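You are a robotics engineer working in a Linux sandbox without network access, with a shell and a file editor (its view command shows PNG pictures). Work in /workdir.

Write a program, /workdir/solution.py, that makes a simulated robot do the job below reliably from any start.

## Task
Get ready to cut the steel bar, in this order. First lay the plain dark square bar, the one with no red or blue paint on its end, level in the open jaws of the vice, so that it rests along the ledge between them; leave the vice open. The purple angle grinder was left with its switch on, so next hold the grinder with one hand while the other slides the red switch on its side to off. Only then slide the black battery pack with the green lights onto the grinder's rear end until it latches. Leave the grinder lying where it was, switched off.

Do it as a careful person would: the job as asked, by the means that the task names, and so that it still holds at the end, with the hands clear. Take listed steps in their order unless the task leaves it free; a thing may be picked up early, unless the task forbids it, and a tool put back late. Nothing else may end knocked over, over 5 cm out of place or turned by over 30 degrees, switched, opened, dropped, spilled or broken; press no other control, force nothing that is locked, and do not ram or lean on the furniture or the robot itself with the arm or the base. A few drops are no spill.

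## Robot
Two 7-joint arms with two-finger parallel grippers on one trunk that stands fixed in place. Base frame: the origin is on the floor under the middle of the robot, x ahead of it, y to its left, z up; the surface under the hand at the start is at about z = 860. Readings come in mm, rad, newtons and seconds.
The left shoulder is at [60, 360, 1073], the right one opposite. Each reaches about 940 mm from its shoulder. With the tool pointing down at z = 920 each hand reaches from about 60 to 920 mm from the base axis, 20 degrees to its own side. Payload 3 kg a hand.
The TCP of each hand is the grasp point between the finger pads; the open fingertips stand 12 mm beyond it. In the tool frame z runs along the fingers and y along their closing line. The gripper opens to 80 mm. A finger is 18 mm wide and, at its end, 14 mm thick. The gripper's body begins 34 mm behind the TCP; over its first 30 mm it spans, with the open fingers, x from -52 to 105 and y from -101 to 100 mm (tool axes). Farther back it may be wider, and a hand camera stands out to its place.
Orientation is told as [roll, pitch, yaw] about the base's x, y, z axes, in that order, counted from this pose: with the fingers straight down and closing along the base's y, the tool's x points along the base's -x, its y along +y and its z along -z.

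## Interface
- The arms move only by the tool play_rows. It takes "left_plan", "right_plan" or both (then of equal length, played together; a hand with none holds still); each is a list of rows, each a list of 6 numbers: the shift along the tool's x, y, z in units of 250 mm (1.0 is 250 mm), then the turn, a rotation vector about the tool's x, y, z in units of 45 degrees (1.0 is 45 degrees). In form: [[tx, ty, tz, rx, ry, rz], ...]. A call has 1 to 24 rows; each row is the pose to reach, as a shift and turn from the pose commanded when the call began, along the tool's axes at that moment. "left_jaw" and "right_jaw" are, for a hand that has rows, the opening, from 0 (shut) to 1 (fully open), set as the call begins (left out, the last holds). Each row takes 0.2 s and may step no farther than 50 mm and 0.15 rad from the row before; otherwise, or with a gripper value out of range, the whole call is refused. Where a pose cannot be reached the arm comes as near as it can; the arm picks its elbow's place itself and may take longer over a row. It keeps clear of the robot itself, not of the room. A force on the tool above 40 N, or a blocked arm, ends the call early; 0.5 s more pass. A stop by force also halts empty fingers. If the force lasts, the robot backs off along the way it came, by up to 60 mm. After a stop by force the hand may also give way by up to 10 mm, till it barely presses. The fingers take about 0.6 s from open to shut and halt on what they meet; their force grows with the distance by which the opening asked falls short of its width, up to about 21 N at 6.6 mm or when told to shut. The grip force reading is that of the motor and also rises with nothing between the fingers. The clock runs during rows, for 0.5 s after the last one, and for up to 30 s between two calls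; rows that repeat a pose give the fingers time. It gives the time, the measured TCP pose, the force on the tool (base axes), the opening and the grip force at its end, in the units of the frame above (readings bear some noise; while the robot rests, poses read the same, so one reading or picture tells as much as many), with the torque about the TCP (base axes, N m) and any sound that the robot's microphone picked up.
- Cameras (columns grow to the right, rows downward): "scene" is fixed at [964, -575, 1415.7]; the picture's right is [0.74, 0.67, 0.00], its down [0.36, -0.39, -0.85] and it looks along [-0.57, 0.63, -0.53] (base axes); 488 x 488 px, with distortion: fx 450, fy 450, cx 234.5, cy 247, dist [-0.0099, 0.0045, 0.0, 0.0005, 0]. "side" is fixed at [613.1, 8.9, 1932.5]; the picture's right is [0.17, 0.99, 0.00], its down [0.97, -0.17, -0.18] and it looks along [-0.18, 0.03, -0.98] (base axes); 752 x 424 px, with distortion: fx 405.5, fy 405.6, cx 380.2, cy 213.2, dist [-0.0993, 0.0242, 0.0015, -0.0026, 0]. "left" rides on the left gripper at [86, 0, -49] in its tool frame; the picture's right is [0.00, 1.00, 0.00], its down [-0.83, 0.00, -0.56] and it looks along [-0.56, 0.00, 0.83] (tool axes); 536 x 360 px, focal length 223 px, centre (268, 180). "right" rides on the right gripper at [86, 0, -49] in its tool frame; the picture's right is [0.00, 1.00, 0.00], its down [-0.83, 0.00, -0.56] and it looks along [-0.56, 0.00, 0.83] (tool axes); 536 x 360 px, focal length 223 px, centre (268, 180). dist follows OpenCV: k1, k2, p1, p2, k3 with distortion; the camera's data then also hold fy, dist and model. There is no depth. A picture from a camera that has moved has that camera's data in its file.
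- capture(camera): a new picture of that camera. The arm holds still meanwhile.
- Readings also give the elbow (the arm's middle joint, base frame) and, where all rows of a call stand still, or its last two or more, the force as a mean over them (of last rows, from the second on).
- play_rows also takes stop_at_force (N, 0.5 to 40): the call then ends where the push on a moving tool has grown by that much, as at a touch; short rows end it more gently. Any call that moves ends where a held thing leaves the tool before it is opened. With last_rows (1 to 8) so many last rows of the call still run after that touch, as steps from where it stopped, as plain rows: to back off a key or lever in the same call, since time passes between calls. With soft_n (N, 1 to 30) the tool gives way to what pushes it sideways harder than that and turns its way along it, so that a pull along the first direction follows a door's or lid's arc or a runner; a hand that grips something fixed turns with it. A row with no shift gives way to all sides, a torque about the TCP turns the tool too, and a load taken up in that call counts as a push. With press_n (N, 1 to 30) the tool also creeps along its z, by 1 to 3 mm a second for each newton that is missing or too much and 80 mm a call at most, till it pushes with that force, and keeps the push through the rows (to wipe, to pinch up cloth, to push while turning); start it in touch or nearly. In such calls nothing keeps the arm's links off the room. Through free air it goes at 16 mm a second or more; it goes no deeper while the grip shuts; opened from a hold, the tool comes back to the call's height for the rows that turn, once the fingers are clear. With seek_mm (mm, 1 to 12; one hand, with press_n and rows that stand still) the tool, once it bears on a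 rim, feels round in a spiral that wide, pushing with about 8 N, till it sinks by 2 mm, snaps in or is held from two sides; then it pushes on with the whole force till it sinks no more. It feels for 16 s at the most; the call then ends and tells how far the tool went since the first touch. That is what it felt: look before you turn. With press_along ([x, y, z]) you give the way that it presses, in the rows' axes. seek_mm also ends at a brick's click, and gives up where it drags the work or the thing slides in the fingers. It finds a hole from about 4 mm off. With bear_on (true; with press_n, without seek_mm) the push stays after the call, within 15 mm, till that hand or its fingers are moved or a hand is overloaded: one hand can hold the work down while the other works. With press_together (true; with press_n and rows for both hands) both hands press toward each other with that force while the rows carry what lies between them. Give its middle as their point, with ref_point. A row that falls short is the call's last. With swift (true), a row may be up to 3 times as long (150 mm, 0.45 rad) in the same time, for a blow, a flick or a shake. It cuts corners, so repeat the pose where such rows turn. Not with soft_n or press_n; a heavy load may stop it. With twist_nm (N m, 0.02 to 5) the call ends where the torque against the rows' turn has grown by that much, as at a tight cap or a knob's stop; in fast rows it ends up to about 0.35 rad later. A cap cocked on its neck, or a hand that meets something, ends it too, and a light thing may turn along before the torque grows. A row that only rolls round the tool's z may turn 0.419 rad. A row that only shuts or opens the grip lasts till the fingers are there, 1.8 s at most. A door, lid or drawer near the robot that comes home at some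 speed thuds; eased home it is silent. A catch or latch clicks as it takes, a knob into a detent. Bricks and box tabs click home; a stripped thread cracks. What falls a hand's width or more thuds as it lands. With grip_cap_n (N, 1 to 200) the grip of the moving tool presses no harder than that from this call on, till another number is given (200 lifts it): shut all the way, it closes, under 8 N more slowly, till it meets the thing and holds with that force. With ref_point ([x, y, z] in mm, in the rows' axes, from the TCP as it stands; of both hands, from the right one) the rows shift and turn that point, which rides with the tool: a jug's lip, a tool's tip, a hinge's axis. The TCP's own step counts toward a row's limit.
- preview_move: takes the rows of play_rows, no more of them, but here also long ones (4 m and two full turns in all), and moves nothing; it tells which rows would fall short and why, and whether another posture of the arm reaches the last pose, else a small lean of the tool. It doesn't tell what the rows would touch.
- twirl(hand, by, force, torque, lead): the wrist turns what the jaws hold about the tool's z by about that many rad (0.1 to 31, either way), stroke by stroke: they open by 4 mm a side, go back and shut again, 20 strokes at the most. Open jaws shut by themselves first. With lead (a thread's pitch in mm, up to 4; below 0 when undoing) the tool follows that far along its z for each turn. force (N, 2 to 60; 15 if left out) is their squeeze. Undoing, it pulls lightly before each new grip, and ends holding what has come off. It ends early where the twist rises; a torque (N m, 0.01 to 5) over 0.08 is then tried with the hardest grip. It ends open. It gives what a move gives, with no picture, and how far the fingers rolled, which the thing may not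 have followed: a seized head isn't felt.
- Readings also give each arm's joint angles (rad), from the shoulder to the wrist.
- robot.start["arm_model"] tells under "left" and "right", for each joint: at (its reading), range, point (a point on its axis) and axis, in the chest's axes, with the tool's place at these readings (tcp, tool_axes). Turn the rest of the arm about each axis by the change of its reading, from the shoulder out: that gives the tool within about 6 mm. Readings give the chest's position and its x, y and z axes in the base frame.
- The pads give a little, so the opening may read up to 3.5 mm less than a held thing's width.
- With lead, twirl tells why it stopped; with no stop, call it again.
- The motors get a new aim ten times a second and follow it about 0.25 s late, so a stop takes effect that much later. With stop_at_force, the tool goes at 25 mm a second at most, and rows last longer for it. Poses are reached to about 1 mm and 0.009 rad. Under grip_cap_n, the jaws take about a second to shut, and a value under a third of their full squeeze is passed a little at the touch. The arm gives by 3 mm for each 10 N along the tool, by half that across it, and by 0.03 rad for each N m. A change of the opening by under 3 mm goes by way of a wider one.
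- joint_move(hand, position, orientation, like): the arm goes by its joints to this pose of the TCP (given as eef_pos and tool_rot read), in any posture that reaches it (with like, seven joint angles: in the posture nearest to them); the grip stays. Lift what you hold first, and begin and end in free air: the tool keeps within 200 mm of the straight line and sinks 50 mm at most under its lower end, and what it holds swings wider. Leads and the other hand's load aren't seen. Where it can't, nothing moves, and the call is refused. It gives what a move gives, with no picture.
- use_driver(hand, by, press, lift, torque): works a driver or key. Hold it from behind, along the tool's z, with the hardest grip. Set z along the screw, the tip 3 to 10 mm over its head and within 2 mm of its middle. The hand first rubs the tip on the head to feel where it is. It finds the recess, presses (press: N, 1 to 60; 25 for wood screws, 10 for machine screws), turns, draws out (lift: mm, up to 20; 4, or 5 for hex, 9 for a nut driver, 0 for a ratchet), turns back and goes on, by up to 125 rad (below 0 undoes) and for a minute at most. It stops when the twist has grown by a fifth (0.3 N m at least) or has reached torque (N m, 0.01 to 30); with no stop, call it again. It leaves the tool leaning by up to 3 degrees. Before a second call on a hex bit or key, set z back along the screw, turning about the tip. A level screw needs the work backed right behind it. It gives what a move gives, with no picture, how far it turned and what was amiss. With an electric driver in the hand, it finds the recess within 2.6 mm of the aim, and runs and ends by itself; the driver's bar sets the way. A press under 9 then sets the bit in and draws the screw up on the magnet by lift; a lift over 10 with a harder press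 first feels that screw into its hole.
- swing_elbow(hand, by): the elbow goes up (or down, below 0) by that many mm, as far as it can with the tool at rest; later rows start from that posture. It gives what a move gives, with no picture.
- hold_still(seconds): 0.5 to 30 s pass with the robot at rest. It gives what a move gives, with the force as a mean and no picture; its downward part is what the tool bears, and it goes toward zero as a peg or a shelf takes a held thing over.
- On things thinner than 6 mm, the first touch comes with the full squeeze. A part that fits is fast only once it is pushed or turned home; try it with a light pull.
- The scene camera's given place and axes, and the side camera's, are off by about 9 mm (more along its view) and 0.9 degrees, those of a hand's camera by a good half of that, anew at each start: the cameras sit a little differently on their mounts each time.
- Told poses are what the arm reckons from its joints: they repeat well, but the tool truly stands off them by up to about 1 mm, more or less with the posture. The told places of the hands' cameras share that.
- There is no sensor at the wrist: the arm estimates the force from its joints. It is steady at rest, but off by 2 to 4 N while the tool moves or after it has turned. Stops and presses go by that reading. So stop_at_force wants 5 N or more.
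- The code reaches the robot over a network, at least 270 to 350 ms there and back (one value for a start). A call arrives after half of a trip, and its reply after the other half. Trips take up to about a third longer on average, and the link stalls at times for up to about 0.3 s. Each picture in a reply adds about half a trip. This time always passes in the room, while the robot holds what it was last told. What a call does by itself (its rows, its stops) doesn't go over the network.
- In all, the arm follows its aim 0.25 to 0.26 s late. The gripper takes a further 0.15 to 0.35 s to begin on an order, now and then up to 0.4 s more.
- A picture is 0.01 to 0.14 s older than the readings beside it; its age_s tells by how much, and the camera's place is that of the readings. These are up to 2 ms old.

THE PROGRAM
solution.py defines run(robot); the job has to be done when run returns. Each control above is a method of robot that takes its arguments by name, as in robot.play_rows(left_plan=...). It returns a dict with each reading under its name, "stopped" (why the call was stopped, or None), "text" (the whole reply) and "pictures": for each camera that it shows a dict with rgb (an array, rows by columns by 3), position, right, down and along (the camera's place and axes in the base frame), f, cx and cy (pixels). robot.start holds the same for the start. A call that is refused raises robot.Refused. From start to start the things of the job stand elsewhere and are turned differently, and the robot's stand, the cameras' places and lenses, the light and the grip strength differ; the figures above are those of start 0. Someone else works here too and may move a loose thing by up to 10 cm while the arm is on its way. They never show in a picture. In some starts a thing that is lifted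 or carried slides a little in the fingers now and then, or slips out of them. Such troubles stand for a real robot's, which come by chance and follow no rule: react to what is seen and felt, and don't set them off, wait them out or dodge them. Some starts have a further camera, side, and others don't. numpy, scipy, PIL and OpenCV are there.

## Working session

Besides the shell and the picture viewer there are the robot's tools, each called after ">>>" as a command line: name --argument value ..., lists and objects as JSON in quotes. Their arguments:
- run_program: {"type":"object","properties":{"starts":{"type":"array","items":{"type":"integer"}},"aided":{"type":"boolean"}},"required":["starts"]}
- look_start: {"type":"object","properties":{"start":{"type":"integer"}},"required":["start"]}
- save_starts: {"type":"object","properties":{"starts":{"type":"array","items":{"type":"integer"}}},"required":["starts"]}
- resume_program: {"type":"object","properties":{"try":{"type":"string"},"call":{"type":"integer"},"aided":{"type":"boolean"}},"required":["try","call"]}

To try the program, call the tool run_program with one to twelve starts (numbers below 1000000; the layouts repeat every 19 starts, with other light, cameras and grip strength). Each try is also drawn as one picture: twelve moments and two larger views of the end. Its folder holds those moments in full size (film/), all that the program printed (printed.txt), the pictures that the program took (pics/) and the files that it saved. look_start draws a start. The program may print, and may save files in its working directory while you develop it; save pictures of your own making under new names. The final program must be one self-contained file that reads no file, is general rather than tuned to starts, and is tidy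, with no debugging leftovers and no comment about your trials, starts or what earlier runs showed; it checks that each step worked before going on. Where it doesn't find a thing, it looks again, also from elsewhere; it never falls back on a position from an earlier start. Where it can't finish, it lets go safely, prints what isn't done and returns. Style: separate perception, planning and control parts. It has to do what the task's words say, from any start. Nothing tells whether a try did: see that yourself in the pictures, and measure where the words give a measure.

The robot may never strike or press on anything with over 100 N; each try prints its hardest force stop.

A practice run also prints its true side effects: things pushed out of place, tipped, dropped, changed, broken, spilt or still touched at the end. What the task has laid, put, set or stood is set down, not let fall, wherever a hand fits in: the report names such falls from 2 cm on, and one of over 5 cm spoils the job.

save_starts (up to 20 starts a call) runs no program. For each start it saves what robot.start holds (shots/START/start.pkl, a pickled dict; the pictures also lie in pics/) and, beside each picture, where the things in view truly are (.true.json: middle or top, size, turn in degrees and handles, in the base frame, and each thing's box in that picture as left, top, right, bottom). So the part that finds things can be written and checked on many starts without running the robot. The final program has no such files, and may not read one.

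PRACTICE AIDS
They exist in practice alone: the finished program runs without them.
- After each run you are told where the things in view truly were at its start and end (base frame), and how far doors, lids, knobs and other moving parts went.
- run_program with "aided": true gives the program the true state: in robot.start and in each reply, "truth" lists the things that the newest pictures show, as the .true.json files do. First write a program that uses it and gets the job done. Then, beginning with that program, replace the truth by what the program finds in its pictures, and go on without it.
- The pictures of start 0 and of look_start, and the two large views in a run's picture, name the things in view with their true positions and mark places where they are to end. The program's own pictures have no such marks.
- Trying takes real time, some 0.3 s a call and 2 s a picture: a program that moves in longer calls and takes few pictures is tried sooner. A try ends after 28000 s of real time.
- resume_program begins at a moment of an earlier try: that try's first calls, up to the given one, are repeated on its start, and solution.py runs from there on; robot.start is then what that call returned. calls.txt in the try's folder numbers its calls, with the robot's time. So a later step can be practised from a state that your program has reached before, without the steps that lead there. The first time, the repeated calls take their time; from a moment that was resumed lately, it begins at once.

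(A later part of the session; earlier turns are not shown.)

```bash
cd /workdir; cat p/00_head.py p/10_shapes.py p/20_models.py
```

```text
"""Get ready to cut the steel bar: bar into the vice, grinder switched off, battery pack on.

Lengths are in mm, and angles in degrees where nothing else is said. A pose is a 4 x 4 matrix.
The parts, in order: geometry, models of the things, perception, planning, control, the job.
"""
from collections import namedtuple
from functools import cache
from itertools import product

import cv2
import numpy as np
from scipy.optimize import least_squares
from scipy.spatial.transform import Rotation

SIDES = {"left": 1, "right": -1}


class GiveUp(Exception):
    """The job cannot be taken any further."""


class Retry(Exception):
    """An attempt at a step went wrong in a way that a fresh attempt may mend."""


# ----------------------------------------------------------------------------------------------
# Geometry
# ----------------------------------------------------------------------------------------------

def frame(position=(0, 0, 0), rotation=np.eye(3)):
    pose = np.eye(4)
    pose[:3, :3], pose[:3, 3] = rotation, position
    return pose


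def shift(x=0, y=0, z=0):
    return frame((x, y, z))


def turn(axes, *angles):
    """Turns about the named axes, each one about the axes that the turns before it left."""
    pose = np.eye(4)
    for axis, angle in zip(axes, angles):
        pose = pose @ frame(rotation=Rotation.from_euler(axis, angle, degrees=True).as_matrix())
    return pose


def inverse(pose):
    return frame(-pose[:3, 3] @ pose[:3, :3], pose[:3, :3].T)


def apply(pose, points):
    return np.asarray(points, float) @ pose[:3, :3].T + pose[:3, 3]


def unit(vectors):
    return vectors / np.maximum(np.linalg.norm(vectors, axis=-1, keepdims=True), 1e-9)


def heading(pose):
    return np.degrees(np.arctan2(pose[1, 0], pose[0, 0]))


def difference(a, b):
    """The distance and the angle between two poses."""
    angle = Rotation.from_matrix(a[:3, :3].T @ b[:3, :3]).magnitude()
    return np.linalg.norm(a[:3, 3] - b[:3, 3]), np.degrees(angle)


def line(start, end, step, angle_step):
    """Poses on the straight way to the end, without the start, no farther apart than the steps."""
    distance, angle = difference(start, end)
    count = max(1, int(np.ceil(max(distance / step, angle / angle_step))))
    spin = Rotation.from_matrix(start[:3, :3].T @ end[:3, :3]).as_rotvec()
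    return [frame(start[:3, 3] + share * (end - start)[:3, 3],
                  start[:3, :3] @ Rotation.from_rotvec(share * spin).as_matrix())
            for share in np.arange(1, count + 1) / count]


def rigid(axes):
    """The rotation matrix nearest to three rounded axes."""
    u, _, v = np.linalg.svd(np.array(axes, float).T)
    return u @ v


DOWN = turn("y", 180)

Part = namedtuple("Part", "planes edges rounding tone")


def prism(corners, span, axis, rounding, tone):
    """A convex outline drawn out along an axis; the rounding is added all round it."""
    corners = np.c_[corners, np.zeros(len(corners))]
    up = np.array([0, 0, 1.0])
    normals = unit(np.cross(np.roll(corners, -1, 0) - corners, up))
    planes = [np.r_[-up, -span[0]], np.r_[up, span[1]]]
    edges = []
    for k, corner in enumerate(corners):
        planes.append(np.r_[normals[k], normals[k] @ corner])
        edges.append([corner + span[0] * up, corner + span[1] * up, normals[k - 1], normals[k]])
        for level, lid in zip(span, (-up, up)):
            edges.append([corners[k - 1] + level * up, corner + level * up, normals[k - 1], lid])
    planes, roll = np.array(planes), "zxy".index(axis)
    planes = np.c_[np.roll(planes[:, :3], roll, 1), planes[:, 3] + rounding]
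    return Part(planes, np.roll(edges, roll, 2), rounding, tone)


def box(x, y, z, tone="any", rounding=0):
    (x0, x1), (y0, y1), z = np.sort([x, y, z]) + [rounding, -rounding]
    return prism([(x0, y0), (x1, y0), (x1, y1), (x0, y1)], z, "z", rounding, tone)


def rod(axis, span, centre, radius, tone="any", rounding=0):
    """A cylinder; its centre is given in the two axes that follow its own in x, y, z, x, y."""
    angles = np.linspace(0, 2 * np.pi, 24 if radius > 14 else 10, endpoint=False)
    corners = centre + (radius - rounding) * np.c_[np.cos(angles), np.sin(angles)]
    return prism(corners, np.add(span, [rounding, -rounding]), axis, rounding, tone)


def moved(part, pose):
    normals = part.planes[:, :3] @ pose[:3, :3].T
    edges = np.concatenate([apply(pose, part.edges[:, :2]), part.edges[:, 2:] @ pose[:3, :3].T], 1)
    return part._replace(planes=np.c_[normals, part.planes[:, 3] + normals @ pose[:3, 3]], edges=edges)


class Shape:
    """A rigid thing made of convex parts, with samples along their edges."""

    def __init__(self, *parts, spacing=4.0):
        self.parts, self.tones = parts, np.array([part.tone for part in parts])
        self.planes = np.vstack([part.planes for part in parts])
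        self.firsts = np.cumsum([0] + [len(part.planes) for part in parts[:-1]])
        edges = np.vstack([part.edges for part in parts])
        owners = np.repeat(np.arange(len(parts)), [len(part.edges) for part in parts])
        lengths = np.linalg.norm(edges[:, 1] - edges[:, 0], axis=1)
        counts = np.ceil(lengths / spacing).astype(int)
        shares = np.concatenate([(np.arange(count) + 0.5) / count for count in counts])[:, None]
        start, end, *self.faces = np.repeat(edges, counts, 0).transpose(1, 0, 2)
        self.points, self.along = start + shares * (end - start), unit(end - start)
        self.owners = np.repeat(owners, counts)
        self.rounding = np.array([part.rounding for part in parts])[self.owners, None]
        self.rim = self.points + self.rounding * unit(self.faces[0] + self.faces[1])
        self.middle = (self.rim.min(0) + self.rim.max(0)) / 2
        self.radius = np.linalg.norm(self.rim - self.middle, axis=1).max() + spacing

    def distance(self, points):
        """How far each point lies outside the shape, at least."""
        heights = points @ self.planes[:, :3].T - self.planes[:, 3]
        return np.maximum.reduceat(heights, self.firsts, axis=1).min(1)

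    def crossings(self, eye, points):
        """Where the ray to each point enters each part: 0 at the eye, 1 at the point, else inf."""
        start = self.planes[:, :3] @ eye - self.planes[:, 3] + 0.3
        rate = (points - eye) @ self.planes[:, :3].T + 1e-9
        share = -start / rate
        enter = np.maximum.reduceat(np.where(rate < 0, share, 0), self.firsts, axis=1)
        leave = np.minimum.reduceat(np.where(rate > 0, share, np.inf), self.firsts, axis=1)
        return np.where(enter < leave, enter, np.inf)

    def outline(self, eye):
        """The contours seen from the eye: points, outward normals, and the tones on either side."""
        rays = self.points - eye
        facing = [(rays * face).sum(1) < 0 for face in self.faces]
        on = facing[0] != facing[1]
        normals = unit(np.cross(self.along[on], rays[on]))
        normals *= np.sign((normals * (self.faces[0] + self.faces[1])[on]).sum(1, keepdims=True))
        points, owners = self.points[on] + self.rounding[on] * normals, self.owners[on]
        shares = self.crossings(eye, points + 0.8 * normals)
        shares[np.arange(len(points)), owners] = np.inf
        nearest = shares.min(1)
        inner = self.tones[owners]
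        outer = np.where(np.isinf(nearest), "bench", self.tones[shares.argmin(1)])
        seen = (nearest > 1 - 1.5 / np.linalg.norm(rays[on], axis=1)) & (inner != "bulk")
        seen &= (inner != outer) | (inner == "any")
        return points[seen], normals[seen], inner[seen], outer[seen]


Thing = namedtuple("Thing", "shape pose")

# ----------------------------------------------------------------------------------------------
# Models of the things. A part's tone tells how it looks; "bulk" is room that a part may take up.
# ----------------------------------------------------------------------------------------------

# The bar: its origin is its middle, and x runs along it.
BAR_LENGTH, BAR_WIDTH = 220, 12
BAR = Shape(box((-110, 110), (-6, 6), (-6, 6), "dark"))
BAR_LINE = Shape(box((-260, 260), (-6, 6), (-6, 6), "dark"))

# The vice: its origin is on the bench under the middle of the ledge, and x runs toward the screw.
LEDGE_TOP, GAP_MIDDLE, GAP_WIDTH, JAW_END = 85, 3, 30, 50
VICE = Shape(
    box((-56, 137), (-74.5, 74.5), (0, 13), "dark", 2),
    box((-50, -19), (-50, 50), (13, 94), "any", 3),
    box((-19, -12), (-50, 50), (60, 95)),
    box((-12, 12), (-50, 50), (25, LEDGE_TOP)),
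    box((18.5, 44), (-50, 50), (85.5, 95)),
    box((44, 77.5), (-50, 50), (30, 95), "any", 4),
    box((-12, 139), (-39.5, 39.5), (13, 25)),
    box((117, 137.5), (-24, 24), (25, 76.5), "any", 6),
    rod("x", (77, 187), (0, 56), 8.5),
    rod("x", (187, 211), (0, 56), 12),
    moved(rod("y", (-60, 60), (0, 0), 9, "bulk"), shift(200, 0, 56) @ turn("x", 24)),
    *[rod("z", (13, 21), centre, 9) for centre in product((-33, 108.5), (-63, 63))])

# The grinder, lying disc up: its origin is on the bench under the disc, x runs toward the head
# and the switch is on the side of -y. The pack slides down the rear of the foot, between rails.
FOOT_MIDDLE, FOOT_WIDTH, FOOT_DEPTH, FOOT_TOP, RAIL_TOP = -232, 74, 20, 85, 74
HANDLE_GRIP, HANDLE_WIDTH, AXIS_LEVEL = -120, 31, 36
SWITCH_ON, SWITCH_OFF, SWITCH_SIDE, RIDGE = -95, -107, -34.5, -92
GRINDER = Shape(
    box((-241.7, -222.3), (-36.8, 36.8), (1, 84.5), "purple", 5),
    box((-248.5, -241.7), (31.7, 36.7), (7, RAIL_TOP), "dark"),
    box((-248.5, -241.7), (-36.7, -31.7), (7, RAIL_TOP), "dark"),
    box((-294, -241.7), (-34, 34), (1, 6), "dark", 1),
    rod("x", (-222.3, -210), (0, 35), 26, "purple"),
    rod("x", (-210, -141), (0, 35), 27, "dark"),
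    rod("x", (-141, -126), (0, 35), 27.5, "purple"),
    rod("x", (-126, -50), (0, 35), 31, "purple"),
    rod("z", (0, 80), (0, 0), 36, "bulk"),
    rod("z", (82, 85), (0, 0), 62.5, "dark"),
    rod("z", (85, 85.5), (0, 0), 44.5),
    *[moved(box((62, 69), (-19, 19), (72, 96), "bulk"), turn("z", a)) for a in range(125, 300, 32)],
    rod("y", (-146, -54), (36.5, 0), 15.5, "dark"),
    rod("y", (-54, -46), (36.5, 0), 25, "bulk"))

# The battery pack: its origin is its middle, x runs out of its slide plate and z out of its lights.
PACK_SIZE, PLATE_END = np.array([52, 72, 105]), -50
PACK = Shape(
    box((-25.2, 19.8), (-35.6, 35.6), (-52.2, 53), "dark", 7),
    box((15, 26), (-30, 30), (PLATE_END, 45.5), "any", 3),
    box((-31.5, -25), (-15, 15), (35.5, 48.5), "purple"),
    box((-10.5, -5), (-16.2, 4), (52, 53.3), "green"))
PACK_HOME = shift(-268.5, 0, 61.3)

SHAPES = {"vice": VICE, "grinder": GRINDER, "pack": PACK, "bar": BAR}

# The hand, in the tool's frame.
FULL_OPENING, FINGER_REACH, FINGER_WIDTH, FINGER_THICKNESS = 80, 12, 18, 14
CAMERA = frame((86, 0, -49.1), rigid([(0, 1, 0), (-0.827, 0, -0.562), (-0.562, 0, 0.827)]))
PALM = Shape(
    box((-22, 22), (-103, 103), (-125, -34), "bulk", 4),
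    box((-20, 20), (0, 95), (-155, -110), "bulk", 8),
    box((-53, -30), (-17, 17), (-80, -45), "bulk"),
    box((70, 107), (-16, 16), (-80, -50), "bulk", 4),
    box((20, 80), (-6, 6), (-98, -70), "bulk"),
    box((-46, 46), (-46, 46), (-260, -105), "bulk", 30), spacing=9)


@cache
def fingers(opening, slack=0):
    steps = ((9, (0, 14), (-5, FINGER_REACH)), (10, (6, 20), (-13, -5)), (11, (8, 26), (-34, -13)))
    grow = np.array([-slack, slack])
    return Shape(*[box(grow + (-x, x), side * (opening / 2 + grow + y), grow + z, "bulk")
                   for side in (-1, 1) for x, y, z in steps], spacing=6)
```

```bash
cd /workdir; cat p/30_percept.py p/35_scene.py
```

```text
# ----------------------------------------------------------------------------------------------
# Perception
# ----------------------------------------------------------------------------------------------

BENCH_GUESS = 860
CHANNELS = ("light", "purple", "green", "red", "blue")


class Shot:
    """One picture from a hand's camera."""

    def __init__(self, eye, picture, opening):
        self.eye, self.focal = eye, picture["f"]
        self.centre = np.array([picture["cx"], picture["cy"]]) - 0.5
        self.told = frame(picture["position"], rigid([picture[k] for k in ("right", "down", "along")]))
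        self.fingers = fingers(round(opening), slack=3)
        rgb = np.float32(picture["rgb"]) + 2
        cast = np.median((rgb / rgb.mean(2, keepdims=True)).reshape(-1, 3), 0)
        self.rgb = rgb / cast
        red, green, blue = cv2.GaussianBlur(self.rgb, (0, 0), 0.7).transpose(2, 0, 1)
        light = (red + green + blue) / 3 + 10
        hues = (np.minimum(red, blue) - green, green - np.maximum(red, blue),
                red - np.maximum(green, blue), blue - np.maximum(red, green))
        self.looks = np.dstack([np.log(light)] + [np.clip(hue / light, 0, 1) for hue in hues])

    @property
    def pose(self):
        return shift(*-self.eye.offset) @ self.told @ self.eye.correction

    @property
    def tool(self):
        return shift(*-self.eye.offset) @ self.told @ inverse(CAMERA)

    def project(self, points):
        local = apply(inverse(self.pose), points)
        return local[..., :2] / np.maximum(local[..., 2:], 1) * self.focal + self.centre

    def shows(self, points, others=()):
        """Which points lie in the picture and are hidden neither by fingers nor by other things."""
        pixels = self.project(points)
        seen = ((pixels > 3) & (pixels < np.array(self.rgb.shape[1::-1]) - 4)).all(1)
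        for shape, pose in (Thing(self.fingers, self.tool), *others):
            back = inverse(pose)
            shares = shape.crossings(apply(back, self.pose[:3, 3]), apply(back, points[seen]))
            seen[seen] = shares.min(1) > 0.998
        return seen

    def sample(self, image, pixels):
        """The image's values at a table of pixel positions."""
        return cv2.remap(image, np.float32(pixels), None, cv2.INTER_LINEAR,
                         borderMode=cv2.BORDER_REPLICATE)


class Eye:
    """A hand's camera. It learns from its own pictures how it sits on its mount."""

    def __init__(self):
        self.correction, self.offset = np.eye(4), np.zeros(3)
        self.offsets, self.views, self.matches = [], [], []
        self.sift = cv2.SIFT_create(1500, contrastThreshold=0.012, enable_precise_upscale=True)

    def take(self, picture, tool, opening):
        """Makes a shot of the picture, whose told place is tied to the tool's own readings."""
        shot = Shot(self, picture, opening)
        self.offsets.append(shot.told[:3, 3] - (tool @ CAMERA)[:3, 3])
        self.offset = np.median(self.offsets, 0)
        return shot

    def learn(self, shot):
        """Matches the shot's features with those of the earlier shots."""
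        grey = np.uint8(255 * np.clip(shot.rgb.mean(2) / 255, 0, 1) ** 0.7)
        keys, marks = self.sift.detectAndCompute(grey, None)
        if len(keys) < 2:
            return
        pixels = np.array([key.pt for key in keys])
        rays = unit(np.c_[(pixels - shot.centre) / shot.focal, np.ones(len(keys))])
        free = shot.shows(apply(shot.pose, 300 * rays))
        rays, marks = rays[free], np.sqrt(marks / marks.sum(1, keepdims=True))[free]
        for k, (_, old_rays, old_marks) in enumerate(self.views):
            for best, *rest in cv2.BFMatcher().knnMatch(marks, old_marks, k=2):
                if rest and best.distance < 0.8 * rest[0].distance:
                    self.matches.append([len(self.views), k, *rays[best.queryIdx], *old_rays[best.trainIdx]])
        self.views.append((shot.told, rays, marks))

    def calibrate(self, focal):
        """Finds the correction under which matched rays meet, and gives the points where they do."""
        told = np.array([view[0] for view in self.views])

        def correction(x):
            return frame(x[:3], Rotation.from_rotvec(x[3:], degrees=True).as_matrix())

        def meet(x, matches):
            first, second = (told @ correction(x))[matches[:, :2].astype(int).T]
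            a = np.einsum("nij,nj->ni", first[:, :3, :3], matches[:, 2:5])
            b = np.einsum("nij,nj->ni", second[:, :3, :3], matches[:, 5:])
            across, base = np.cross(a, b), (second - first)[:, :3, 3]
            sine = np.linalg.norm(across, axis=1) + 1e-9
            depths = np.array([(np.cross(base, ray) * across).sum(1) / sine ** 2 for ray in (b, a)])
            miss = (base * across).sum(1) / sine / (np.hypot(*depths) + 1) * focal
            sound = (sine > 0.1) & (depths.min(0) > 60) & (depths.max(0) < 900)
            return miss, first[:, :3, 3] + a * depths[0, :, None] - self.offset, sound

        x, matches = np.zeros(6), np.array(self.matches).reshape(-1, 8)
        miss, points, sound = meet(x, matches)
        matches = matches[sound & (abs(miss) < 16) & (abs(points[:, 2] - BENCH_GUESS) < 150)]
        prior = 0.3 / np.repeat([6, 0.6], 3)
        for scale in (4, 1.5, 0.5, 0.3):
            x = least_squares(lambda x: np.r_[meet(x, matches)[0], x * prior], x,
                              loss="cauchy", f_scale=scale).x
        self.correction = correction(x)
        miss, points, _ = meet(x, matches)
        return points[abs(miss) < 0.7]


def commonest(values, width):
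    """The place where the values lie thickest."""
    peak = values[np.argmax((abs(values[:, None] - values) < width).sum(1))]
    return np.median(values[abs(values - peak) < 2 * width])


def contrast(steps, inner, outer):
    """How well changes of the looks, going outward, fit the edge between two tones: 0 to 1."""
    light, purple, green = steps[..., 0], steps[..., 1], steps[..., 2]
    inner, outer = inner[:, None], outer[:, None]
    fit = np.select(
        [inner == "green", inner == "purple", outer == "purple", (inner == "dark") & (outer == "bench")],
        [3 * green, -3 * purple + 0.3 * abs(light), 3 * purple + 0.3 * abs(light), light], abs(light))
    return np.clip(np.where(inner == "green", -fit, fit) / 0.3, 0, 1)


Edges = namedtuple("Edges", "points normals scale offsets weights")


def measure_edges(shape, pose, shot, others, reach):
    """The picture's edges within reach (px) of each contour point of the shape at this pose."""
    camera = shot.pose
    points, normals, inner, outer = shape.outline(apply(inverse(pose), camera[:3, 3]))
    points, normals = apply(pose, points), normals @ pose[:3, :3].T
    seen = shot.shows(points, others)
    if not seen.any():
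        return None
    points, normals, inner, outer = points[seen], normals[seen], inner[seen], outer[seen]
    pixels = shot.project(points)
    across = unit((normals @ camera[:3, :3])[:, :2])
    scale = ((shot.project(points + 0.1 * normals) - pixels) * across).sum(1) / 0.1
    places = np.arange(-reach - 2, reach + 2.1, 0.5)
    track = pixels[:, None] + places[:, None] * across[:, None]
    aside = across[:, None, ::-1] * [-1, 1]
    colours = sum(shot.sample(shot.rgb, track + k * aside) for k in (-1.2, 0, 1.2))
    looks = shot.sample(shot.looks[..., :3], track)
    slope = np.linalg.norm(colours[:, 5:-1] - colours[:, 1:-5], axis=2)
    slope += np.linalg.norm(colours[:, 4:-2] - colours[:, 2:-4], axis=2)
    before, peak, after = slope[:, :-2], slope[:, 1:-1], slope[:, 2:]
    offsets = places[4:-4] + 0.25 * (before - after) / np.minimum(before - 2 * peak + after, -1e-6)
    weights = contrast(looks[:, 7:-1] - looks[:, 1:-7], inner, outer) * (peak > before) * (peak >= after)
    return Edges(points, normals, scale, np.clip(offsets, -reach, reach), weights)


Fit = namedtuple("Fit", "pose quality count")
ON_BENCH = np.array([20, 20, 0.2, 0.1, 0.1, 10])


def refine(shape, pose, shots, others=(), freedom=ON_BENCH, axes=np.eye(3), widths=(3, 1.5, 0.8, 0.6)):
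    """Draws the shape's contours onto the pictures' edges.

    The freedom tells how far the pose may be off, in shifts along and turns about the axes. The
    quality is the share of the contour that has found its edge.
    """
    basis = np.kron(np.diag([1, np.pi / 180]), axes) * freedom
    total = np.zeros(6)
    for width in widths:
        found = [measure_edges(shape, pose, shot, others, np.ceil(3 * width)) for shot in shots]
        found = [edges for edges in found if edges]
        if not found:
            return Fit(pose, 0.0, 0)
        points, normals, scale, offsets, weights = map(np.concatenate, zip(*found))
        pivot = apply(pose, shape.middle)
        rates = np.c_[normals, np.cross(points - pivot, normals)] @ basis * scale[:, None]
        step = np.zeros(6)
        for _ in range(8):
            pull = weights * np.exp(-0.5 * ((offsets - (rates @ step)[:, None]) / width) ** 2)
            pull /= (pull.sum(1, keepdims=True) + 0.15) * 4 * width ** 2
            system = rates.T * pull.sum(1) @ rates + np.eye(6)
            step = np.linalg.solve(system, rates.T @ (pull * offsets).sum(1) - total)
        total += step
        slide, spin = np.split(basis @ step, 2)
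        pose = frame(pivot + slide, Rotation.from_rotvec(spin).as_matrix()) @ shift(*-pivot) @ pose
    near = abs(offsets - (rates @ step)[:, None]) < np.maximum(1, 0.8 * scale)[:, None]
    return Fit(pose, (weights * near).max(1).mean(), len(points))


class Overview:
    """The shots' edges and colours, redrawn as seen from straight above at any level."""

    CELL, LAYER = 4, 12

    def __init__(self, shots, bench, low, high):
        self.shots, self.bench, self.layers = shots, bench, {}
        self.grid = np.dstack(np.meshgrid(*[np.arange(a, b, self.CELL) for a, b in zip(low, high)]))

    def layer(self, index):
        if index not in self.layers:
            points = np.dstack([self.grid, np.full(self.grid.shape[:2], self.bench + index * self.LAYER)])
            total, weights = 0, 0.3
            for shot in self.shots:
                rays = unit(points - shot.pose[:3, 3])
                coarse = points[::3, ::3]
                seen = np.float32(shot.shows(coarse.reshape(-1, 3))).reshape(coarse.shape[:2])
                weight = cv2.resize(seen, points.shape[1::-1]) * np.float32(rays[..., 2:] ** 4)[..., 0]
                looks = shot.sample(shot.looks[..., :3], shot.project(points))
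                gx, gy = (cv2.Sobel(looks[..., 0], -1, *order) / 4 for order in ((1, 0), (0, 1)))
                size = np.hypot(gx, gy) + 1e-6
                gx, gy, strength = gx / size, gy / size, size / (size + 0.25)
                maps = np.dstack([gx, gy, gx * gx - gy * gy, 2 * gx * gy]) * strength[..., None]
                maps = np.dstack([maps, np.clip(looks[..., 1:] * 6 - 0.4, 0, 1)])
                total, weights = total + maps * weight[..., None], weights + weight[..., None]
            self.layers[index] = cv2.GaussianBlur(total / weights, (0, 0), 0.6).transpose(2, 0, 1).copy()
        return self.layers[index]

    def propose(self, shape, rest, count, sweep=360):
        """The likeliest poses of a shape that lies on the bench as in the pose at rest."""
        points, normals, inner, outer = shape.outline(apply(inverse(rest), (0, 0, 5000)))
        some = slice(None, None, len(points) // 110 + 1)
        points, normals = apply(rest, points)[some], (normals @ rest[:3, :3].T)[some]
        inner, outer, halves = inner[some], outer[some], np.int32(normals @ (0.5, 1, 0) > 0)
        margin = int(abs(np.hypot(*points[:, :2].T)).max() / self.CELL) + 3
        rows, columns = np.array(self.grid.shape[:2])
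        levels = np.int32((points[:, 2] - 1) / self.LAYER)
        layers = {k: np.pad(self.layer(k), ((0, 0), (margin, margin), (margin, margin))) for k in set(levels)}
        best, yaws = np.full((rows, columns), -np.inf), np.zeros((rows, columns))

        def window(level, place):
            column, row = np.rint(place[:2] / self.CELL).astype(int) + margin
            return layers[level][:, row:row + rows, column:column + columns]

        for yaw in np.arange(0, sweep, max(3, 110 // margin)):
            spin, sides = turn("z", yaw), np.zeros((2, rows, columns), np.float32)
            for point, normal, level, tone, behind, side in zip(
                    apply(spin, points), apply(spin, normals), levels, inner, outer, halves):
                (nx, ny, _), maps, score = np.float32(normal), window(level, point), sides[side]
                if tone == "dark" and behind == "bench":
                    score += nx * maps[0] + ny * maps[1]
                else:
                    score += (nx * nx - ny * ny) * maps[2] + 2 * nx * ny * maps[3]
                if tone in CHANNELS:
                    score += 2 * window(level, point - 4 * normal)[3 + CHANNELS.index(tone)]
            score = sides.min(0)
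            yaws[score > best], best = yaw, np.maximum(best, score)
        peaks = np.argwhere(best == cv2.dilate(best, np.ones((7, 7))))
        peaks = peaks[np.argsort(-best[tuple(peaks.T)])[:count]]
        return [shift(*self.grid[k], self.bench) @ turn("z", yaws[k]) @ rest for k in map(tuple, peaks)]


def slide_along(pose, shots, others):
    """Shifts the bar's pose along its line to where the pictures show both of its sides."""
    middles = np.arange(-150, 151, 2)
    score = -0.002 * abs(middles)
    for shot in shots:
        edges = measure_edges(BAR_LINE, pose, shot, others, 1.5)
        if edges:
            places = apply(inverse(pose), edges.points)[:, 0]
            score += (abs(places - middles[:, None]) < BAR_LENGTH / 2) @ (edges.weights.max(1) - 0.5)
    return pose @ shift(middles[score.argmax()])


def painted(pose, shots, others):
    """Whether the bar at this pose bears red or blue paint."""
    points = apply(pose, np.linspace((-BAR_LENGTH / 2, 0, 2), (BAR_LENGTH / 2, 0, 2), 56))
    paint, views = np.zeros(len(points)), np.zeros(len(points))
    for shot in shots:
        seen = shot.shows(points, others)
        paint += seen * (shot.sample(shot.looks[..., 3:], shot.project(points)[None])[0].max(1) > 0.45)
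        views += seen
    return (paint > views / 2).sum() >= 2


def switch_place(grinder, shot, others):
    """Where along the grinder the red switch is seen, or None."""
    along = np.arange(SWITCH_OFF - 25, SWITCH_ON + 25, 0.5)
    levels = np.arange(AXIS_LEVEL - 8, AXIS_LEVEL + 9)
    points = apply(grinder, [(x, SWITCH_SIDE, z) for z in levels for x in along])
    red = shot.sample(shot.looks[..., 3], shot.project(points)[None]).reshape(len(levels), -1) > 0.35
    covered = along[red.mean(0) > 0.4]
    if shot.shows(points, others).mean() < 0.9 or not 15 < len(covered) / 2 < 45:
        return None
    return covered.mean()


class Scene:
    """Where the bench and the things on it are."""

    AREA = (180, -760), (1040, 760)
    SURE = {"vice": 0.42, "grinder": 0.45, "pack": 0.45, "bar": 0.5}
    RESTS = {"vice": [np.eye(4)], "grinder": [np.eye(4)], "bar": [shift(z=BAR_WIDTH / 2)],
             "pack": [shift(z=PACK_SIZE[2] / 2)]}

    def __init__(self):
        self.bench, self.poses, self.last_seen = BENCH_GUESS, {}, {}

    def things(self, *without):
        return [Thing(SHAPES[name], pose) for name, pose in self.poses.items() if name not in without]

    def forget(self, name, pose):
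        """The thing's place is no longer known; it is likely to be near this pose."""
        self.poses.pop(name, None)
        self.last_seen[name] = pose[:3, 3]

    def map_bench(self, shots, points):
        """Finds the bench's height and all things. The points are places that were seen twice."""
        heights = np.sort(points[:, 2])
        if len(heights) > 50:
            self.bench = commonest(heights[:len(heights) // 3], 2)
        overview = Overview(shots, self.bench, *self.AREA)
        loose = ON_BENCH + [0, 0, 5, 0, 0, 0]
        for name in SHAPES:
            self.pick(name, self.guesses(name, overview), shots, freedom=loose)
        levels = [self.poses[name][2, 3] for name in ("vice", "grinder") if name in self.poses]
        self.bench = np.mean(levels or self.bench)
        for name, pose in self.poses.items():
            pose[2, 3] = self.bench + self.RESTS[name][0][2, 3]

    def guesses(self, name, overview):
        count, sweep = (8, 180) if name == "bar" else (3, 360)
        return [pose for rest in self.RESTS[name]
                for pose in overview.propose(SHAPES[name], rest, count, sweep)]

    def fit(self, name, pose, shots, others, freedom=ON_BENCH):
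        """The thing's fit near the pose; its quality is naught if it cannot be that thing."""
        fit = refine(SHAPES[name], pose, shots, others, freedom)
        if name == "bar" and fit.quality > 0.3:
            fit = refine(BAR, slide_along(fit.pose, shots, others), shots, others, freedom)
            if painted(fit.pose, shots, others):
                return fit._replace(quality=0.0)
        return fit._replace(quality=fit.quality * min(1, fit.count / 50))

    def pick(self, name, guesses, shots, others=(), freedom=ON_BENCH):
        """Notes the best fitting guess as the thing's pose, if it fits well."""
        others = [*self.things(name), *others]
        fits = [self.fit(name, pose, shots, others, freedom) for pose in guesses]
        best = max(fits, key=lambda fit: fit.quality)
        if best.quality > self.SURE[name]:
            self.poses[name] = best.pose
        return best.quality > self.SURE[name]

    def locate(self, name, shots, others=(), around=None):
        """Looks for the thing round the given place, or else all over the bench."""
        low, high = self.AREA if around is None else (around[:2] - 220, around[:2] + 220)
        guesses = self.guesses(name, Overview(shots, self.bench, low, high))
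        return self.pick(name, guesses + [self.poses[name]] if name in self.poses else guesses, shots, others)

    def track(self, name, shot, others=()):
        """Measures the thing anew, provided that it is still about where it was."""
        return self.pick(name, [self.poses[name]], [shot], others)

    def bar_in_vice(self, shot):
        fit = refine(BAR, self.poses["bar"], [shot], self.things("bar"), np.array([5, 5, 1, 0.1, 1, 3]))
        self.poses["bar"] = fit.pose
        ends = apply(inverse(self.poses["vice"]) @ fit.pose, [(-JAW_END, 0, 0), (JAW_END, 0, 0)])
        off = abs(ends - (GAP_MIDDLE, 0, LEDGE_TOP + BAR_WIDTH / 2)).max(0)
        return fit.quality > 0.3 and off[0] < (GAP_WIDTH - BAR_WIDTH) / 2 + 2 and off[2] < 4

    def pack_on_grinder(self, shot):
        if not (self.track("pack", shot) and self.track("grinder", shot)):
            return False
        return max(difference(self.poses["grinder"] @ PACK_HOME, self.poses["pack"])) < 5


def in_hand(name, grasp, shot, others):
    """The tool's pose on the thing that it holds, which may have slid between the pads, or None."""
    axes, freedom = shot.tool[:3, :3], np.array([10, 0.5, 10, 0.5, 10, 0.5])

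    def attempt(x, z, tilt):
        pose = shot.tool @ shift(x, 0, z) @ turn("y", tilt) @ inverse(grasp)
        fit = refine(SHAPES[name], pose, [shot], others, freedom, axes, widths=(5, 3, 1.5, 1))
        return fit._replace(quality=fit.quality * min(1, fit.count / 15) - 0.002 * np.hypot(x, z))

    best = attempt(0, 0, 0)
    if best.quality < 0.6:
        tries = product((-8, 0, 8), (-4, 0, 6, 12), (-12, 0, 12))
        best = max((attempt(*slide) for slide in tries), key=lambda fit: fit.quality)
    return inverse(best.pose) @ shot.tool if best.quality > 0.45 else None
```

```bash
cd /workdir; cat p/40_arm.py p/45_plan.py
```

```text
# ----------------------------------------------------------------------------------------------
# Planning
# ----------------------------------------------------------------------------------------------

class Arm:
    """Kinematics of one arm, for many postures at once. Joint angles are in rad."""

    REST = np.array([0, 0, 0, 1.9, 0, 1.4, -0.8])
    PULL = np.array([0.1, 0.05, 0.15, 0, 0.05, 0, 0])
    ROLLS = (-3.0, -0.8, 1.4)
    LINK_RADIUS = 70
    HAND = [(0, -45, -15, 30), (0, 45, -15, 30), (0, -70, -80, 55), (0, 0, -80, 50), (0, 70, -80, 55),
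            (88, 0, -65, 30), (0, 0, -150, 55), (0, 0, -220, 55)]

    def __init__(self, start, side):
        model = start["arm_model"][side]
        chest = frame(start["chest position"], rigid(start["chest axes"]))
        self.side, self.zero = side, np.array(model["at"])
        self.low, self.high = np.array(model["range"]).T
        self.points = apply(chest, model["point"])
        self.axes = unit(np.array(model["axis"]) @ chest[:3, :3].T)
        self.tool = chest @ frame(model["tcp"], rigid(model["tool_axes"]))
        self.skews = np.array([np.cross(np.eye(3), axis) for axis in self.axes])

    def forward(self, postures):
        """The tool's poses, and the points and axes of the joints."""
        angles = (np.atleast_2d(postures) - self.zero)[..., None, None]
        motion = np.tile(np.eye(4), (len(angles), 1, 1))
        points, axes = [], []
        for j, skew in enumerate(self.skews):
            rotation = motion[:, :3, :3]
            points.append(rotation @ self.points[j] + motion[:, :3, 3])
            axes.append(rotation @ self.axes[j])
            swing = np.sin(angles[:, j]) * skew + (1 - np.cos(angles[:, j])) * (skew @ skew)
            motion[:, :3, :3] = rotation + rotation @ swing
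            motion[:, :3, 3] = points[-1] - motion[:, :3, :3] @ self.points[j]
        return motion @ self.tool, np.stack(points, 1), np.stack(axes, 1)

    def follow(self, poses, postures, rounds):
        """Postures for the poses near the given ones, and the ease of each: 0 to 1, or -1."""
        middle, half = (self.low + self.high) / 2, (self.high - self.low) / 2
        for k in range(rounds):
            now, points, axes = self.forward(postures)
            spin = Rotation.from_matrix(poses[:, :3, :3] @ now[:, :3, :3].transpose(0, 2, 1))
            error = np.c_[(poses - now)[:, :3, 3] / 300, spin.as_rotvec()]
            rates = np.concatenate([np.cross(axes, now[:, None, :3, 3] - points) / 300, axes], 2)
            jacobian = rates.transpose(0, 2, 1)
            wish = (self.REST - postures) * self.PULL - 0.6 * ((postures - middle) / half) ** 7
            wish *= k < rounds - 6
            left = error[..., None] - jacobian @ wish[..., None]
            step = (rates @ np.linalg.solve(jacobian @ rates + 2e-3 * np.eye(6), left))[..., 0] + wish
            step *= np.minimum(1, 0.4 / (abs(step).max(1, keepdims=True) + 1e-9))
            postures = np.clip(postures + step, self.low + 0.02, self.high - 0.02)
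        margin = np.minimum(postures - self.low, self.high - postures).min(1)
        ease = np.minimum(np.minimum(margin / 0.5, (postures[:, 3] - 0.6) / 0.4), 1)
        reached = (np.linalg.norm(error, axis=1) < 0.003) & (ease > 0.15)
        return postures, np.where(reached, ease, -1.0)

    def solve(self, chains):
        """For each chain of poses: the postures that lead through it most easily, and their ease."""
        count, chains = len(chains), np.repeat(chains, len(self.ROLLS), 0)
        postures = np.tile(self.REST, (len(chains), 1))
        postures[:, 6] = np.resize(self.ROLLS, len(chains))
        steps, ease = [], 1
        for poses in chains.transpose(1, 0, 2, 3):
            postures, ease_here = self.follow(poses, postures, rounds=16 if steps else 40)
            steps.append(postures)
            ease = np.minimum(ease, ease_here)
        merit = ease - 0.01 * abs(postures - self.REST).sum(1)
        best = merit.reshape(count, -1).argmax(1) + len(self.ROLLS) * np.arange(count)
        return np.stack(steps, 1)[best], ease[best]

    def legs(self, start, goal):
        """The ends of legs on the joints' straight way, on each of which the tool goes nearly straight."""
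        places = self.forward(np.linspace(start, goal, 9))[0][:, :3, 3]
        stray = np.linalg.norm(places - np.linspace(places[0], places[-1], 9), axis=1).max()
        if stray < 140 and places[:, 2].min() > places[[0, -1], 2].min() - 35:
            return [goal]
        return self.legs(start, (start + goal) / 2) + self.legs((start + goal) / 2, goal)

    def balls(self, postures, load=()):
        """Balls (x, y, z, radius) that cover the links, and such as cover the hand and its load."""
        tools, points, _ = self.forward(postures)
        joints = np.concatenate([points[:, :1] - (0, 0, 300), points[:, [0, 2, 3, 4]]], 1)
        links = np.concatenate(np.linspace(joints[:, :-1], joints[:, 1:], 6), 1)
        hand = np.array([*self.HAND, *[(*point, 8) for point in load]], float)
        centres = hand[:, :3] @ tools[:, :3, :3].transpose(0, 2, 1) + tools[:, None, :3, 3]
        return np.insert(links, 3, self.LINK_RADIUS, 2), np.insert(centres, 3, hand[:, 3], 2)


def back(tool, distance):
    return tool @ shift(z=-distance)


def above(pose, height):
    return shift(z=height) @ pose


def hand_at(tool, opening):
    return [Thing(PALM, tool), Thing(fingers(round(opening)), tool)]


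def gap(firsts, seconds, least=30):
    """The distance between two groups of things, as far as it is under the least."""
    for pair in product(firsts, seconds):
        for one, other in (pair, pair[::-1]):
            points = apply(inverse(other.pose) @ one.pose, one.shape.rim)
            near = points[np.linalg.norm(points - other.shape.middle, axis=1) < other.shape.radius + least]
            least = other.shape.distance(near).min(initial=least) if len(near) else least
    return least


def ball_gap(firsts, seconds):
    distances = np.linalg.norm(firsts[..., None, :3] - seconds[..., None, :, :3], axis=-1)
    return (distances - firsts[..., None, 3] - seconds[..., None, :, 3]).min((-2, -1))


def sight(target, yaw, lean, distance):
    """The tool's pose at which its camera looks at the target, leaning so much from straight down."""
    slant = np.degrees(np.arccos(CAMERA[2, 2]))
    aim = turn("zy", yaw, slant - lean) @ DOWN @ frame(rotation=CAMERA[:3, :3])
    return frame(target) @ aim @ shift(z=-distance) @ inverse(CAMERA)


def cheapest(options, surcharge):
    """Of the options, which are (cost, ...), the cheapest once the surcharge is added, or None."""
    best, lowest = None, np.inf
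    for option in sorted(options, key=lambda option: option[0]):
        if option[0] >= lowest:
            break
        total = option[0] + surcharge(*option[1:])
        if total < lowest:
            best, lowest = option[1:], total
    return best


def tightness(room, wanted=15, needed=4):
    """The surcharge for having this much room."""
    return np.inf if room < needed else 1.5 * max(0, wanted - room) / (wanted - needed)


Grasp = namedtuple("Grasp", "tool width opening")


def bar_grasps():
    """Grasps near an end of the bar, as the fingers have to stay outside the jaws; with their costs."""
    for end, offset, tilt, flip in product((0, 180), (64, 52, 76, 40, 88, 100), (0, 20, -20, 35, -35), (0, 180)):
        dip = FINGER_REACH * np.cos(np.radians(tilt)) + FINGER_WIDTH / 2 * abs(np.sin(np.radians(tilt)))
        tool = turn("z", end) @ shift(offset, 0, dip + 1 - BAR_WIDTH / 2) @ turn("yz", tilt, flip) @ DOWN
        yield abs(offset - 64) / 25 + abs(tilt) / 22 + flip / 900, Grasp(tool, BAR_WIDTH, 36)


def pack_grasps():
    """Grasps across the top of the pack, which leave its plate and its release tab free."""
    for lean, flip in [*product((0, 15, -15, 30, 45, 55), [0]), *product((0, -15, -30), [180])]:
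        tool = shift(-3, 0, 30.5) @ turn("yz", -lean, 180 + flip) @ DOWN @ shift(z=-abs(lean) / 10)
        yield abs(lean) / 60 + flip / 200, Grasp(tool, PACK_SIZE[1], FULL_OPENING)


def grinder_grasps():
    """Grasps that lean away from the switch: across the foot either way, or round the side handle."""
    for lean, flip in [*product((45, 55, 30, 15), [0]), *product((45, 55), [180])]:
        tool = shift(FOOT_MIDDLE + 1, 0, FOOT_TOP - 9) @ turn("yz", -lean, flip) @ DOWN
        yield flip / 400, Grasp(tool, FOOT_WIDTH, FULL_OPENING)
    for lean, flip in [*product((45, 60, 72), [90]), *product((45, 55), [-90])]:
        tool = shift(FOOT_MIDDLE, lean / 4, FOOT_TOP - 6) @ turn("xz", -lean, flip) @ DOWN
        yield 0.6 - flip / 500, Grasp(tool, FOOT_DEPTH, 40)
    for out, flip in product((20, 40), (90, -90)):
        tool = shift(0, HANDLE_GRIP, AXIS_LEVEL) @ turn("yxz", 28, out, flip) @ DOWN @ shift(z=-3)
        yield 0.8, Grasp(tool, HANDLE_WIDTH, 56)


def switch_pushes():
    """Poses of the shut hand about the corner of a fingertip that works the switch."""
    corner = shift(-FINGER_WIDTH / 2, -FINGER_THICKNESS, FINGER_REACH)
    slants = ((28, 25, 12), (20, 25, 12), (36, 25, 12), (28, 25, 30), (36, 15, 12), (28, 15, 12),
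              (12, 25, 12), (28, 35, 0), (20, 35, 0))
    for (rank, (out, lean, twist)), flip in product(enumerate(slants), (0, 180)):
        tool = turn("xyz", out, -lean, 180 + twist) @ DOWN @ inverse(corner) @ turn("z", flip)
        yield rank / 40 + flip / 400, tool


class Planner:
    """Chooses hands, grasps and ways that are within reach and clear of things."""

    HOVER, NEAR = 145, 60
    CARRY = {"bar": 160, "pack": 205}
    HEADROOM, BACK_WALL = 125, 130
    SWITCH_WAY = ((RIDGE + 7, -60, 160), (RIDGE + 7, -44, AXIS_LEVEL + 2),
                  (RIDGE + 7, SWITCH_SIDE, AXIS_LEVEL + 2), (RIDGE - 14, SWITCH_SIDE, AXIS_LEVEL + 2))
    SURVEY = ((600, 400, 70, 10), (560, 130, 45, 35), (600, 330, 0, 35), (430, 330, 0, 0),
              (450, 40, -60, 0), (700, 200, -80, 10), (520, 300, -100, 40), (720, 380, -170, 0),
              (500, 200, -175, 35))

    def __init__(self, scene, start):
        self.scene, self.arms = scene, {side: Arm(start, side) for side in SIDES}
        self.failures = []

    def blame(self, side, tool):
        """The surcharge for a grasp like those that have failed."""
        return sum(0.5 for failed_side, failed in self.failures
                   if failed_side == side and max(difference(failed, tool)) < 20)

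    @staticmethod
    def parking(side):
        return shift(330, SIDES[side] * 620, 1250) @ DOWN

    def survey(self, side):
        sign = SIDES[side]
        return [sight((x, sign * y, self.scene.bench), sign * yaw, lean, 410) for x, y, yaw, lean in self.SURVEY]

    def views(self, place):
        """The nearer hand, and poses from which it sees the place from several sides."""
        side = "left" if place[1] > 0 else "right"
        poses = np.array([sight((*place[:2], self.scene.bench), yaw, lean, 370)
                          for yaw in range(0, 360, 72) for lean in (15, 35)])
        ease = self.arms[side].solve(poses[:, None])[1].reshape(-1, 2)
        return side, [poses[2 * k + pair.argmax()] for k, pair in enumerate(ease) if pair.max() > 0]

    def carried(self, name, pose):
        return above(pose, self.scene.bench + self.CARRY[name] - pose[2, 3])

    def hover(self, tool, distance=HOVER):
        """The tool drawn back, and raised if need be until the whole hand is above the things."""
        tool = back(tool, distance)
        low = min(apply(pose, shape.rim)[:, 2].min() for shape, pose in hand_at(tool, FULL_OPENING))
        return above(tool, max(0, self.scene.bench + self.HEADROOM + 10 - low))

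    def stations(self, name, pose, tool):
        """The tool's poses round a thing that it grasps: at a distance, on it, and lifting it."""
        lifted = self.carried(name, pose) if name in self.CARRY else pose
        return [self.hover(pose @ tool), pose @ tool, lifted @ tool]

    def room(self, tools, opening, things):
        """The hand's least distance from the things, and its palm's from the bench."""
        low = min(apply(tool, PALM.rim)[:, 2].min() for tool in tools) - self.scene.bench
        return min(low, gap([part for tool in tools for part in hand_at(tool, opening)], things))

    def room_to_grasp(self, name, pose, grasp):
        tool = pose @ grasp.tool
        near = back(tool, self.NEAR)
        tools = [tool, *line(tool, near, 30, 1), *line(near, self.hover(tool), 45, 1)]
        if gap([Thing(PALM, grasp.tool)], [Thing(SHAPES[name], np.eye(4))]) < 2:
            return 0
        return self.room(tools, grasp.opening, self.scene.things(name))

    def way_out(self, name, pose, grasp):
        """The thing's poses on a free way up, which may first have to slide it out from under another."""
        others, top = self.scene.things(name), self.carried(name, pose)

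        def room(poses, least):
            return min(gap([Thing(SHAPES[name], pose) for pose in poses], others, least),
                       self.room([pose @ grasp.tool for pose in poses], grasp.width, others))

        start = above(pose, 5)
        needed = min(room([start], 8), 8) - 1
        for x, y in sorted(product((0, 30, -30, 60, -60, 100, -100), repeat=2), key=lambda xy: np.hypot(*xy)):
            aside = turn("z", heading(pose))[:3, :2] @ (x, y)
            way = [start, shift(*aside) @ start, shift(*aside) @ top]
            if room(line(*way[:2], 10, 1), 8) >= needed and room(line(*way[1:], 12, 1), 12) >= min(needed + 3, 10):
                return way
        return None

    def bar_goals(self, tool):
        """Poses of the bar along the ledge, as central as the fingers allow."""
        end = np.sign(tool[0, 3])
        tips = apply(tool, [(x * FINGER_WIDTH / 2, 0, FINGER_REACH) for x in (-1, 1)])
        spare = max(0, JAW_END + 5 - (end * tips[:, 0]).min())
        ledge = self.scene.poses["vice"] @ shift(GAP_MIDDLE, 0, LEDGE_TOP + BAR_WIDTH / 2)
        return [ledge @ turn("z", yaw) @ shift(end * spare) for yaw in (90, -90)]

    def pack_goals(self, _tool):
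        return [self.scene.poses["grinder"] @ PACK_HOME]

    def transfer(self, name, grasps, goals):
        """The hand and the grasp with which to take the thing to one of its goals, and which that is."""
        pose, options = self.scene.poses[name], []
        moves = [(cost, grasp, k, goal) for cost, grasp in grasps for k, goal in enumerate(goals(grasp.tool))]
        for side, arm in self.arms.items():
            fetch = arm.solve([self.stations(name, pose, grasp.tool) for _, grasp, _, _ in moves])[1]
            place = arm.solve([self.stations(name, goal, grasp.tool)[::-1] for _, grasp, _, goal in moves])[1]
            options += [(cost - ease + self.blame(side, pose @ grasp.tool), side, grasp, k, goal)
                        for (cost, grasp, k, goal), ease in zip(moves, np.minimum(fetch, place)) if ease > 0]

        def surcharge(_side, grasp, _k, goal):
            cost = tightness(self.room_to_grasp(name, pose, grasp))
            if cost == np.inf or self.room_to_grasp(name, goal, grasp) < 2:
                return np.inf
            return cost if self.way_out(name, pose, grasp) else np.inf

        best = cheapest(options, surcharge)
        return best and best[:3]

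    def switch_way(self, push):
        return [self.scene.poses["grinder"] @ shift(*corner) @ push for corner in self.SWITCH_WAY]

    def switching(self):
        """The hand that holds the grinder, its grasp, and how the other hand pushes the switch."""
        grinder, holds, pushes = self.scene.poses["grinder"], list(grinder_grasps()), list(switch_pushes())
        options = []
        for side, other in (tuple(SIDES), tuple(SIDES)[::-1]):
            held = self.arms[side].solve([self.stations("grinder", grinder, grasp.tool) for _, grasp in holds])
            pushed = self.arms[other].solve([self.switch_way(push) for _, push in pushes])
            for (hold, postures, ease), (push, path, push_ease) in product(zip(holds, *held), zip(pushes, *pushed)):
                if min(ease, push_ease) > 0:
                    blame = self.blame(side, grinder @ hold[1].tool) + self.blame(other, grinder @ push[1])
                    cost = hold[0] + push[0] - (ease + push_ease) / 2 + blame
                    options.append((cost, side, hold[1], push[1], other, postures[1], path))

        def surcharge(side, grasp, push, other, posture, path):
            links, hand = self.arms[side].balls(posture)
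            other_links, other_hand = self.arms[other].balls(path)
            apart = min(ball_gap(np.hstack([links, hand]), other_links).min(), ball_gap(links, other_hand).min())
            if apart < 10:
                return np.inf
            way = self.switch_way(push)
            tools = [way[0], *line(way[0], way[1], 45, 1), way[-1]]
            holder = hand_at(grinder @ grasp.tool, grasp.opening)
            room = min(self.room(tools, 0, [*holder, *self.scene.things("grinder")]),
                       self.room_to_grasp("grinder", grinder, grasp))
            return tightness(room, 25) + tightness(apart, 60, 10)

        best = cheapest(options, surcharge)
        return best and best[:3]

    def route(self, side, start, goal, load, other_posture):
        """The postures on a way to the goal that keeps hand and load clear of things and the other arm."""
        arm, middle = self.arms[side], (start + goal) / 2
        other = next(self.arms[name] for name in SIDES if name != side)
        detours = middle + np.random.default_rng(0).normal(0, 0.35, (80, 7))
        vias = np.vstack([middle, np.clip(detours, arm.low + 0.3, arm.high - 0.3)])
        paths = np.vstack([np.linspace(start, vias, 12), np.linspace(vias, goal, 12)])
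        links, hand = arm.balls(paths.reshape(-1, 7), load)
        room = np.min([(hand[..., 2] - hand[..., 3]).min(1) - self.scene.bench - self.HEADROOM,
                       (hand[..., 0] - hand[..., 3]).min(1) - self.BACK_WALL,
                       ball_gap(np.hstack([links, hand]), np.hstack(other.balls(other_posture))) - 50], 0)
        room = room.reshape(paths.shape[:2])
        enough = min(room[0, 0] - 5, room[-1, 0] - 5, 0)
        best = np.argmax(np.minimum(room.min(0), enough) - 5 * np.linalg.norm(vias - middle, axis=1))
        return arm.legs(start, vias[best]) + arm.legs(vias[best], goal) if best else arm.legs(start, goal)
```

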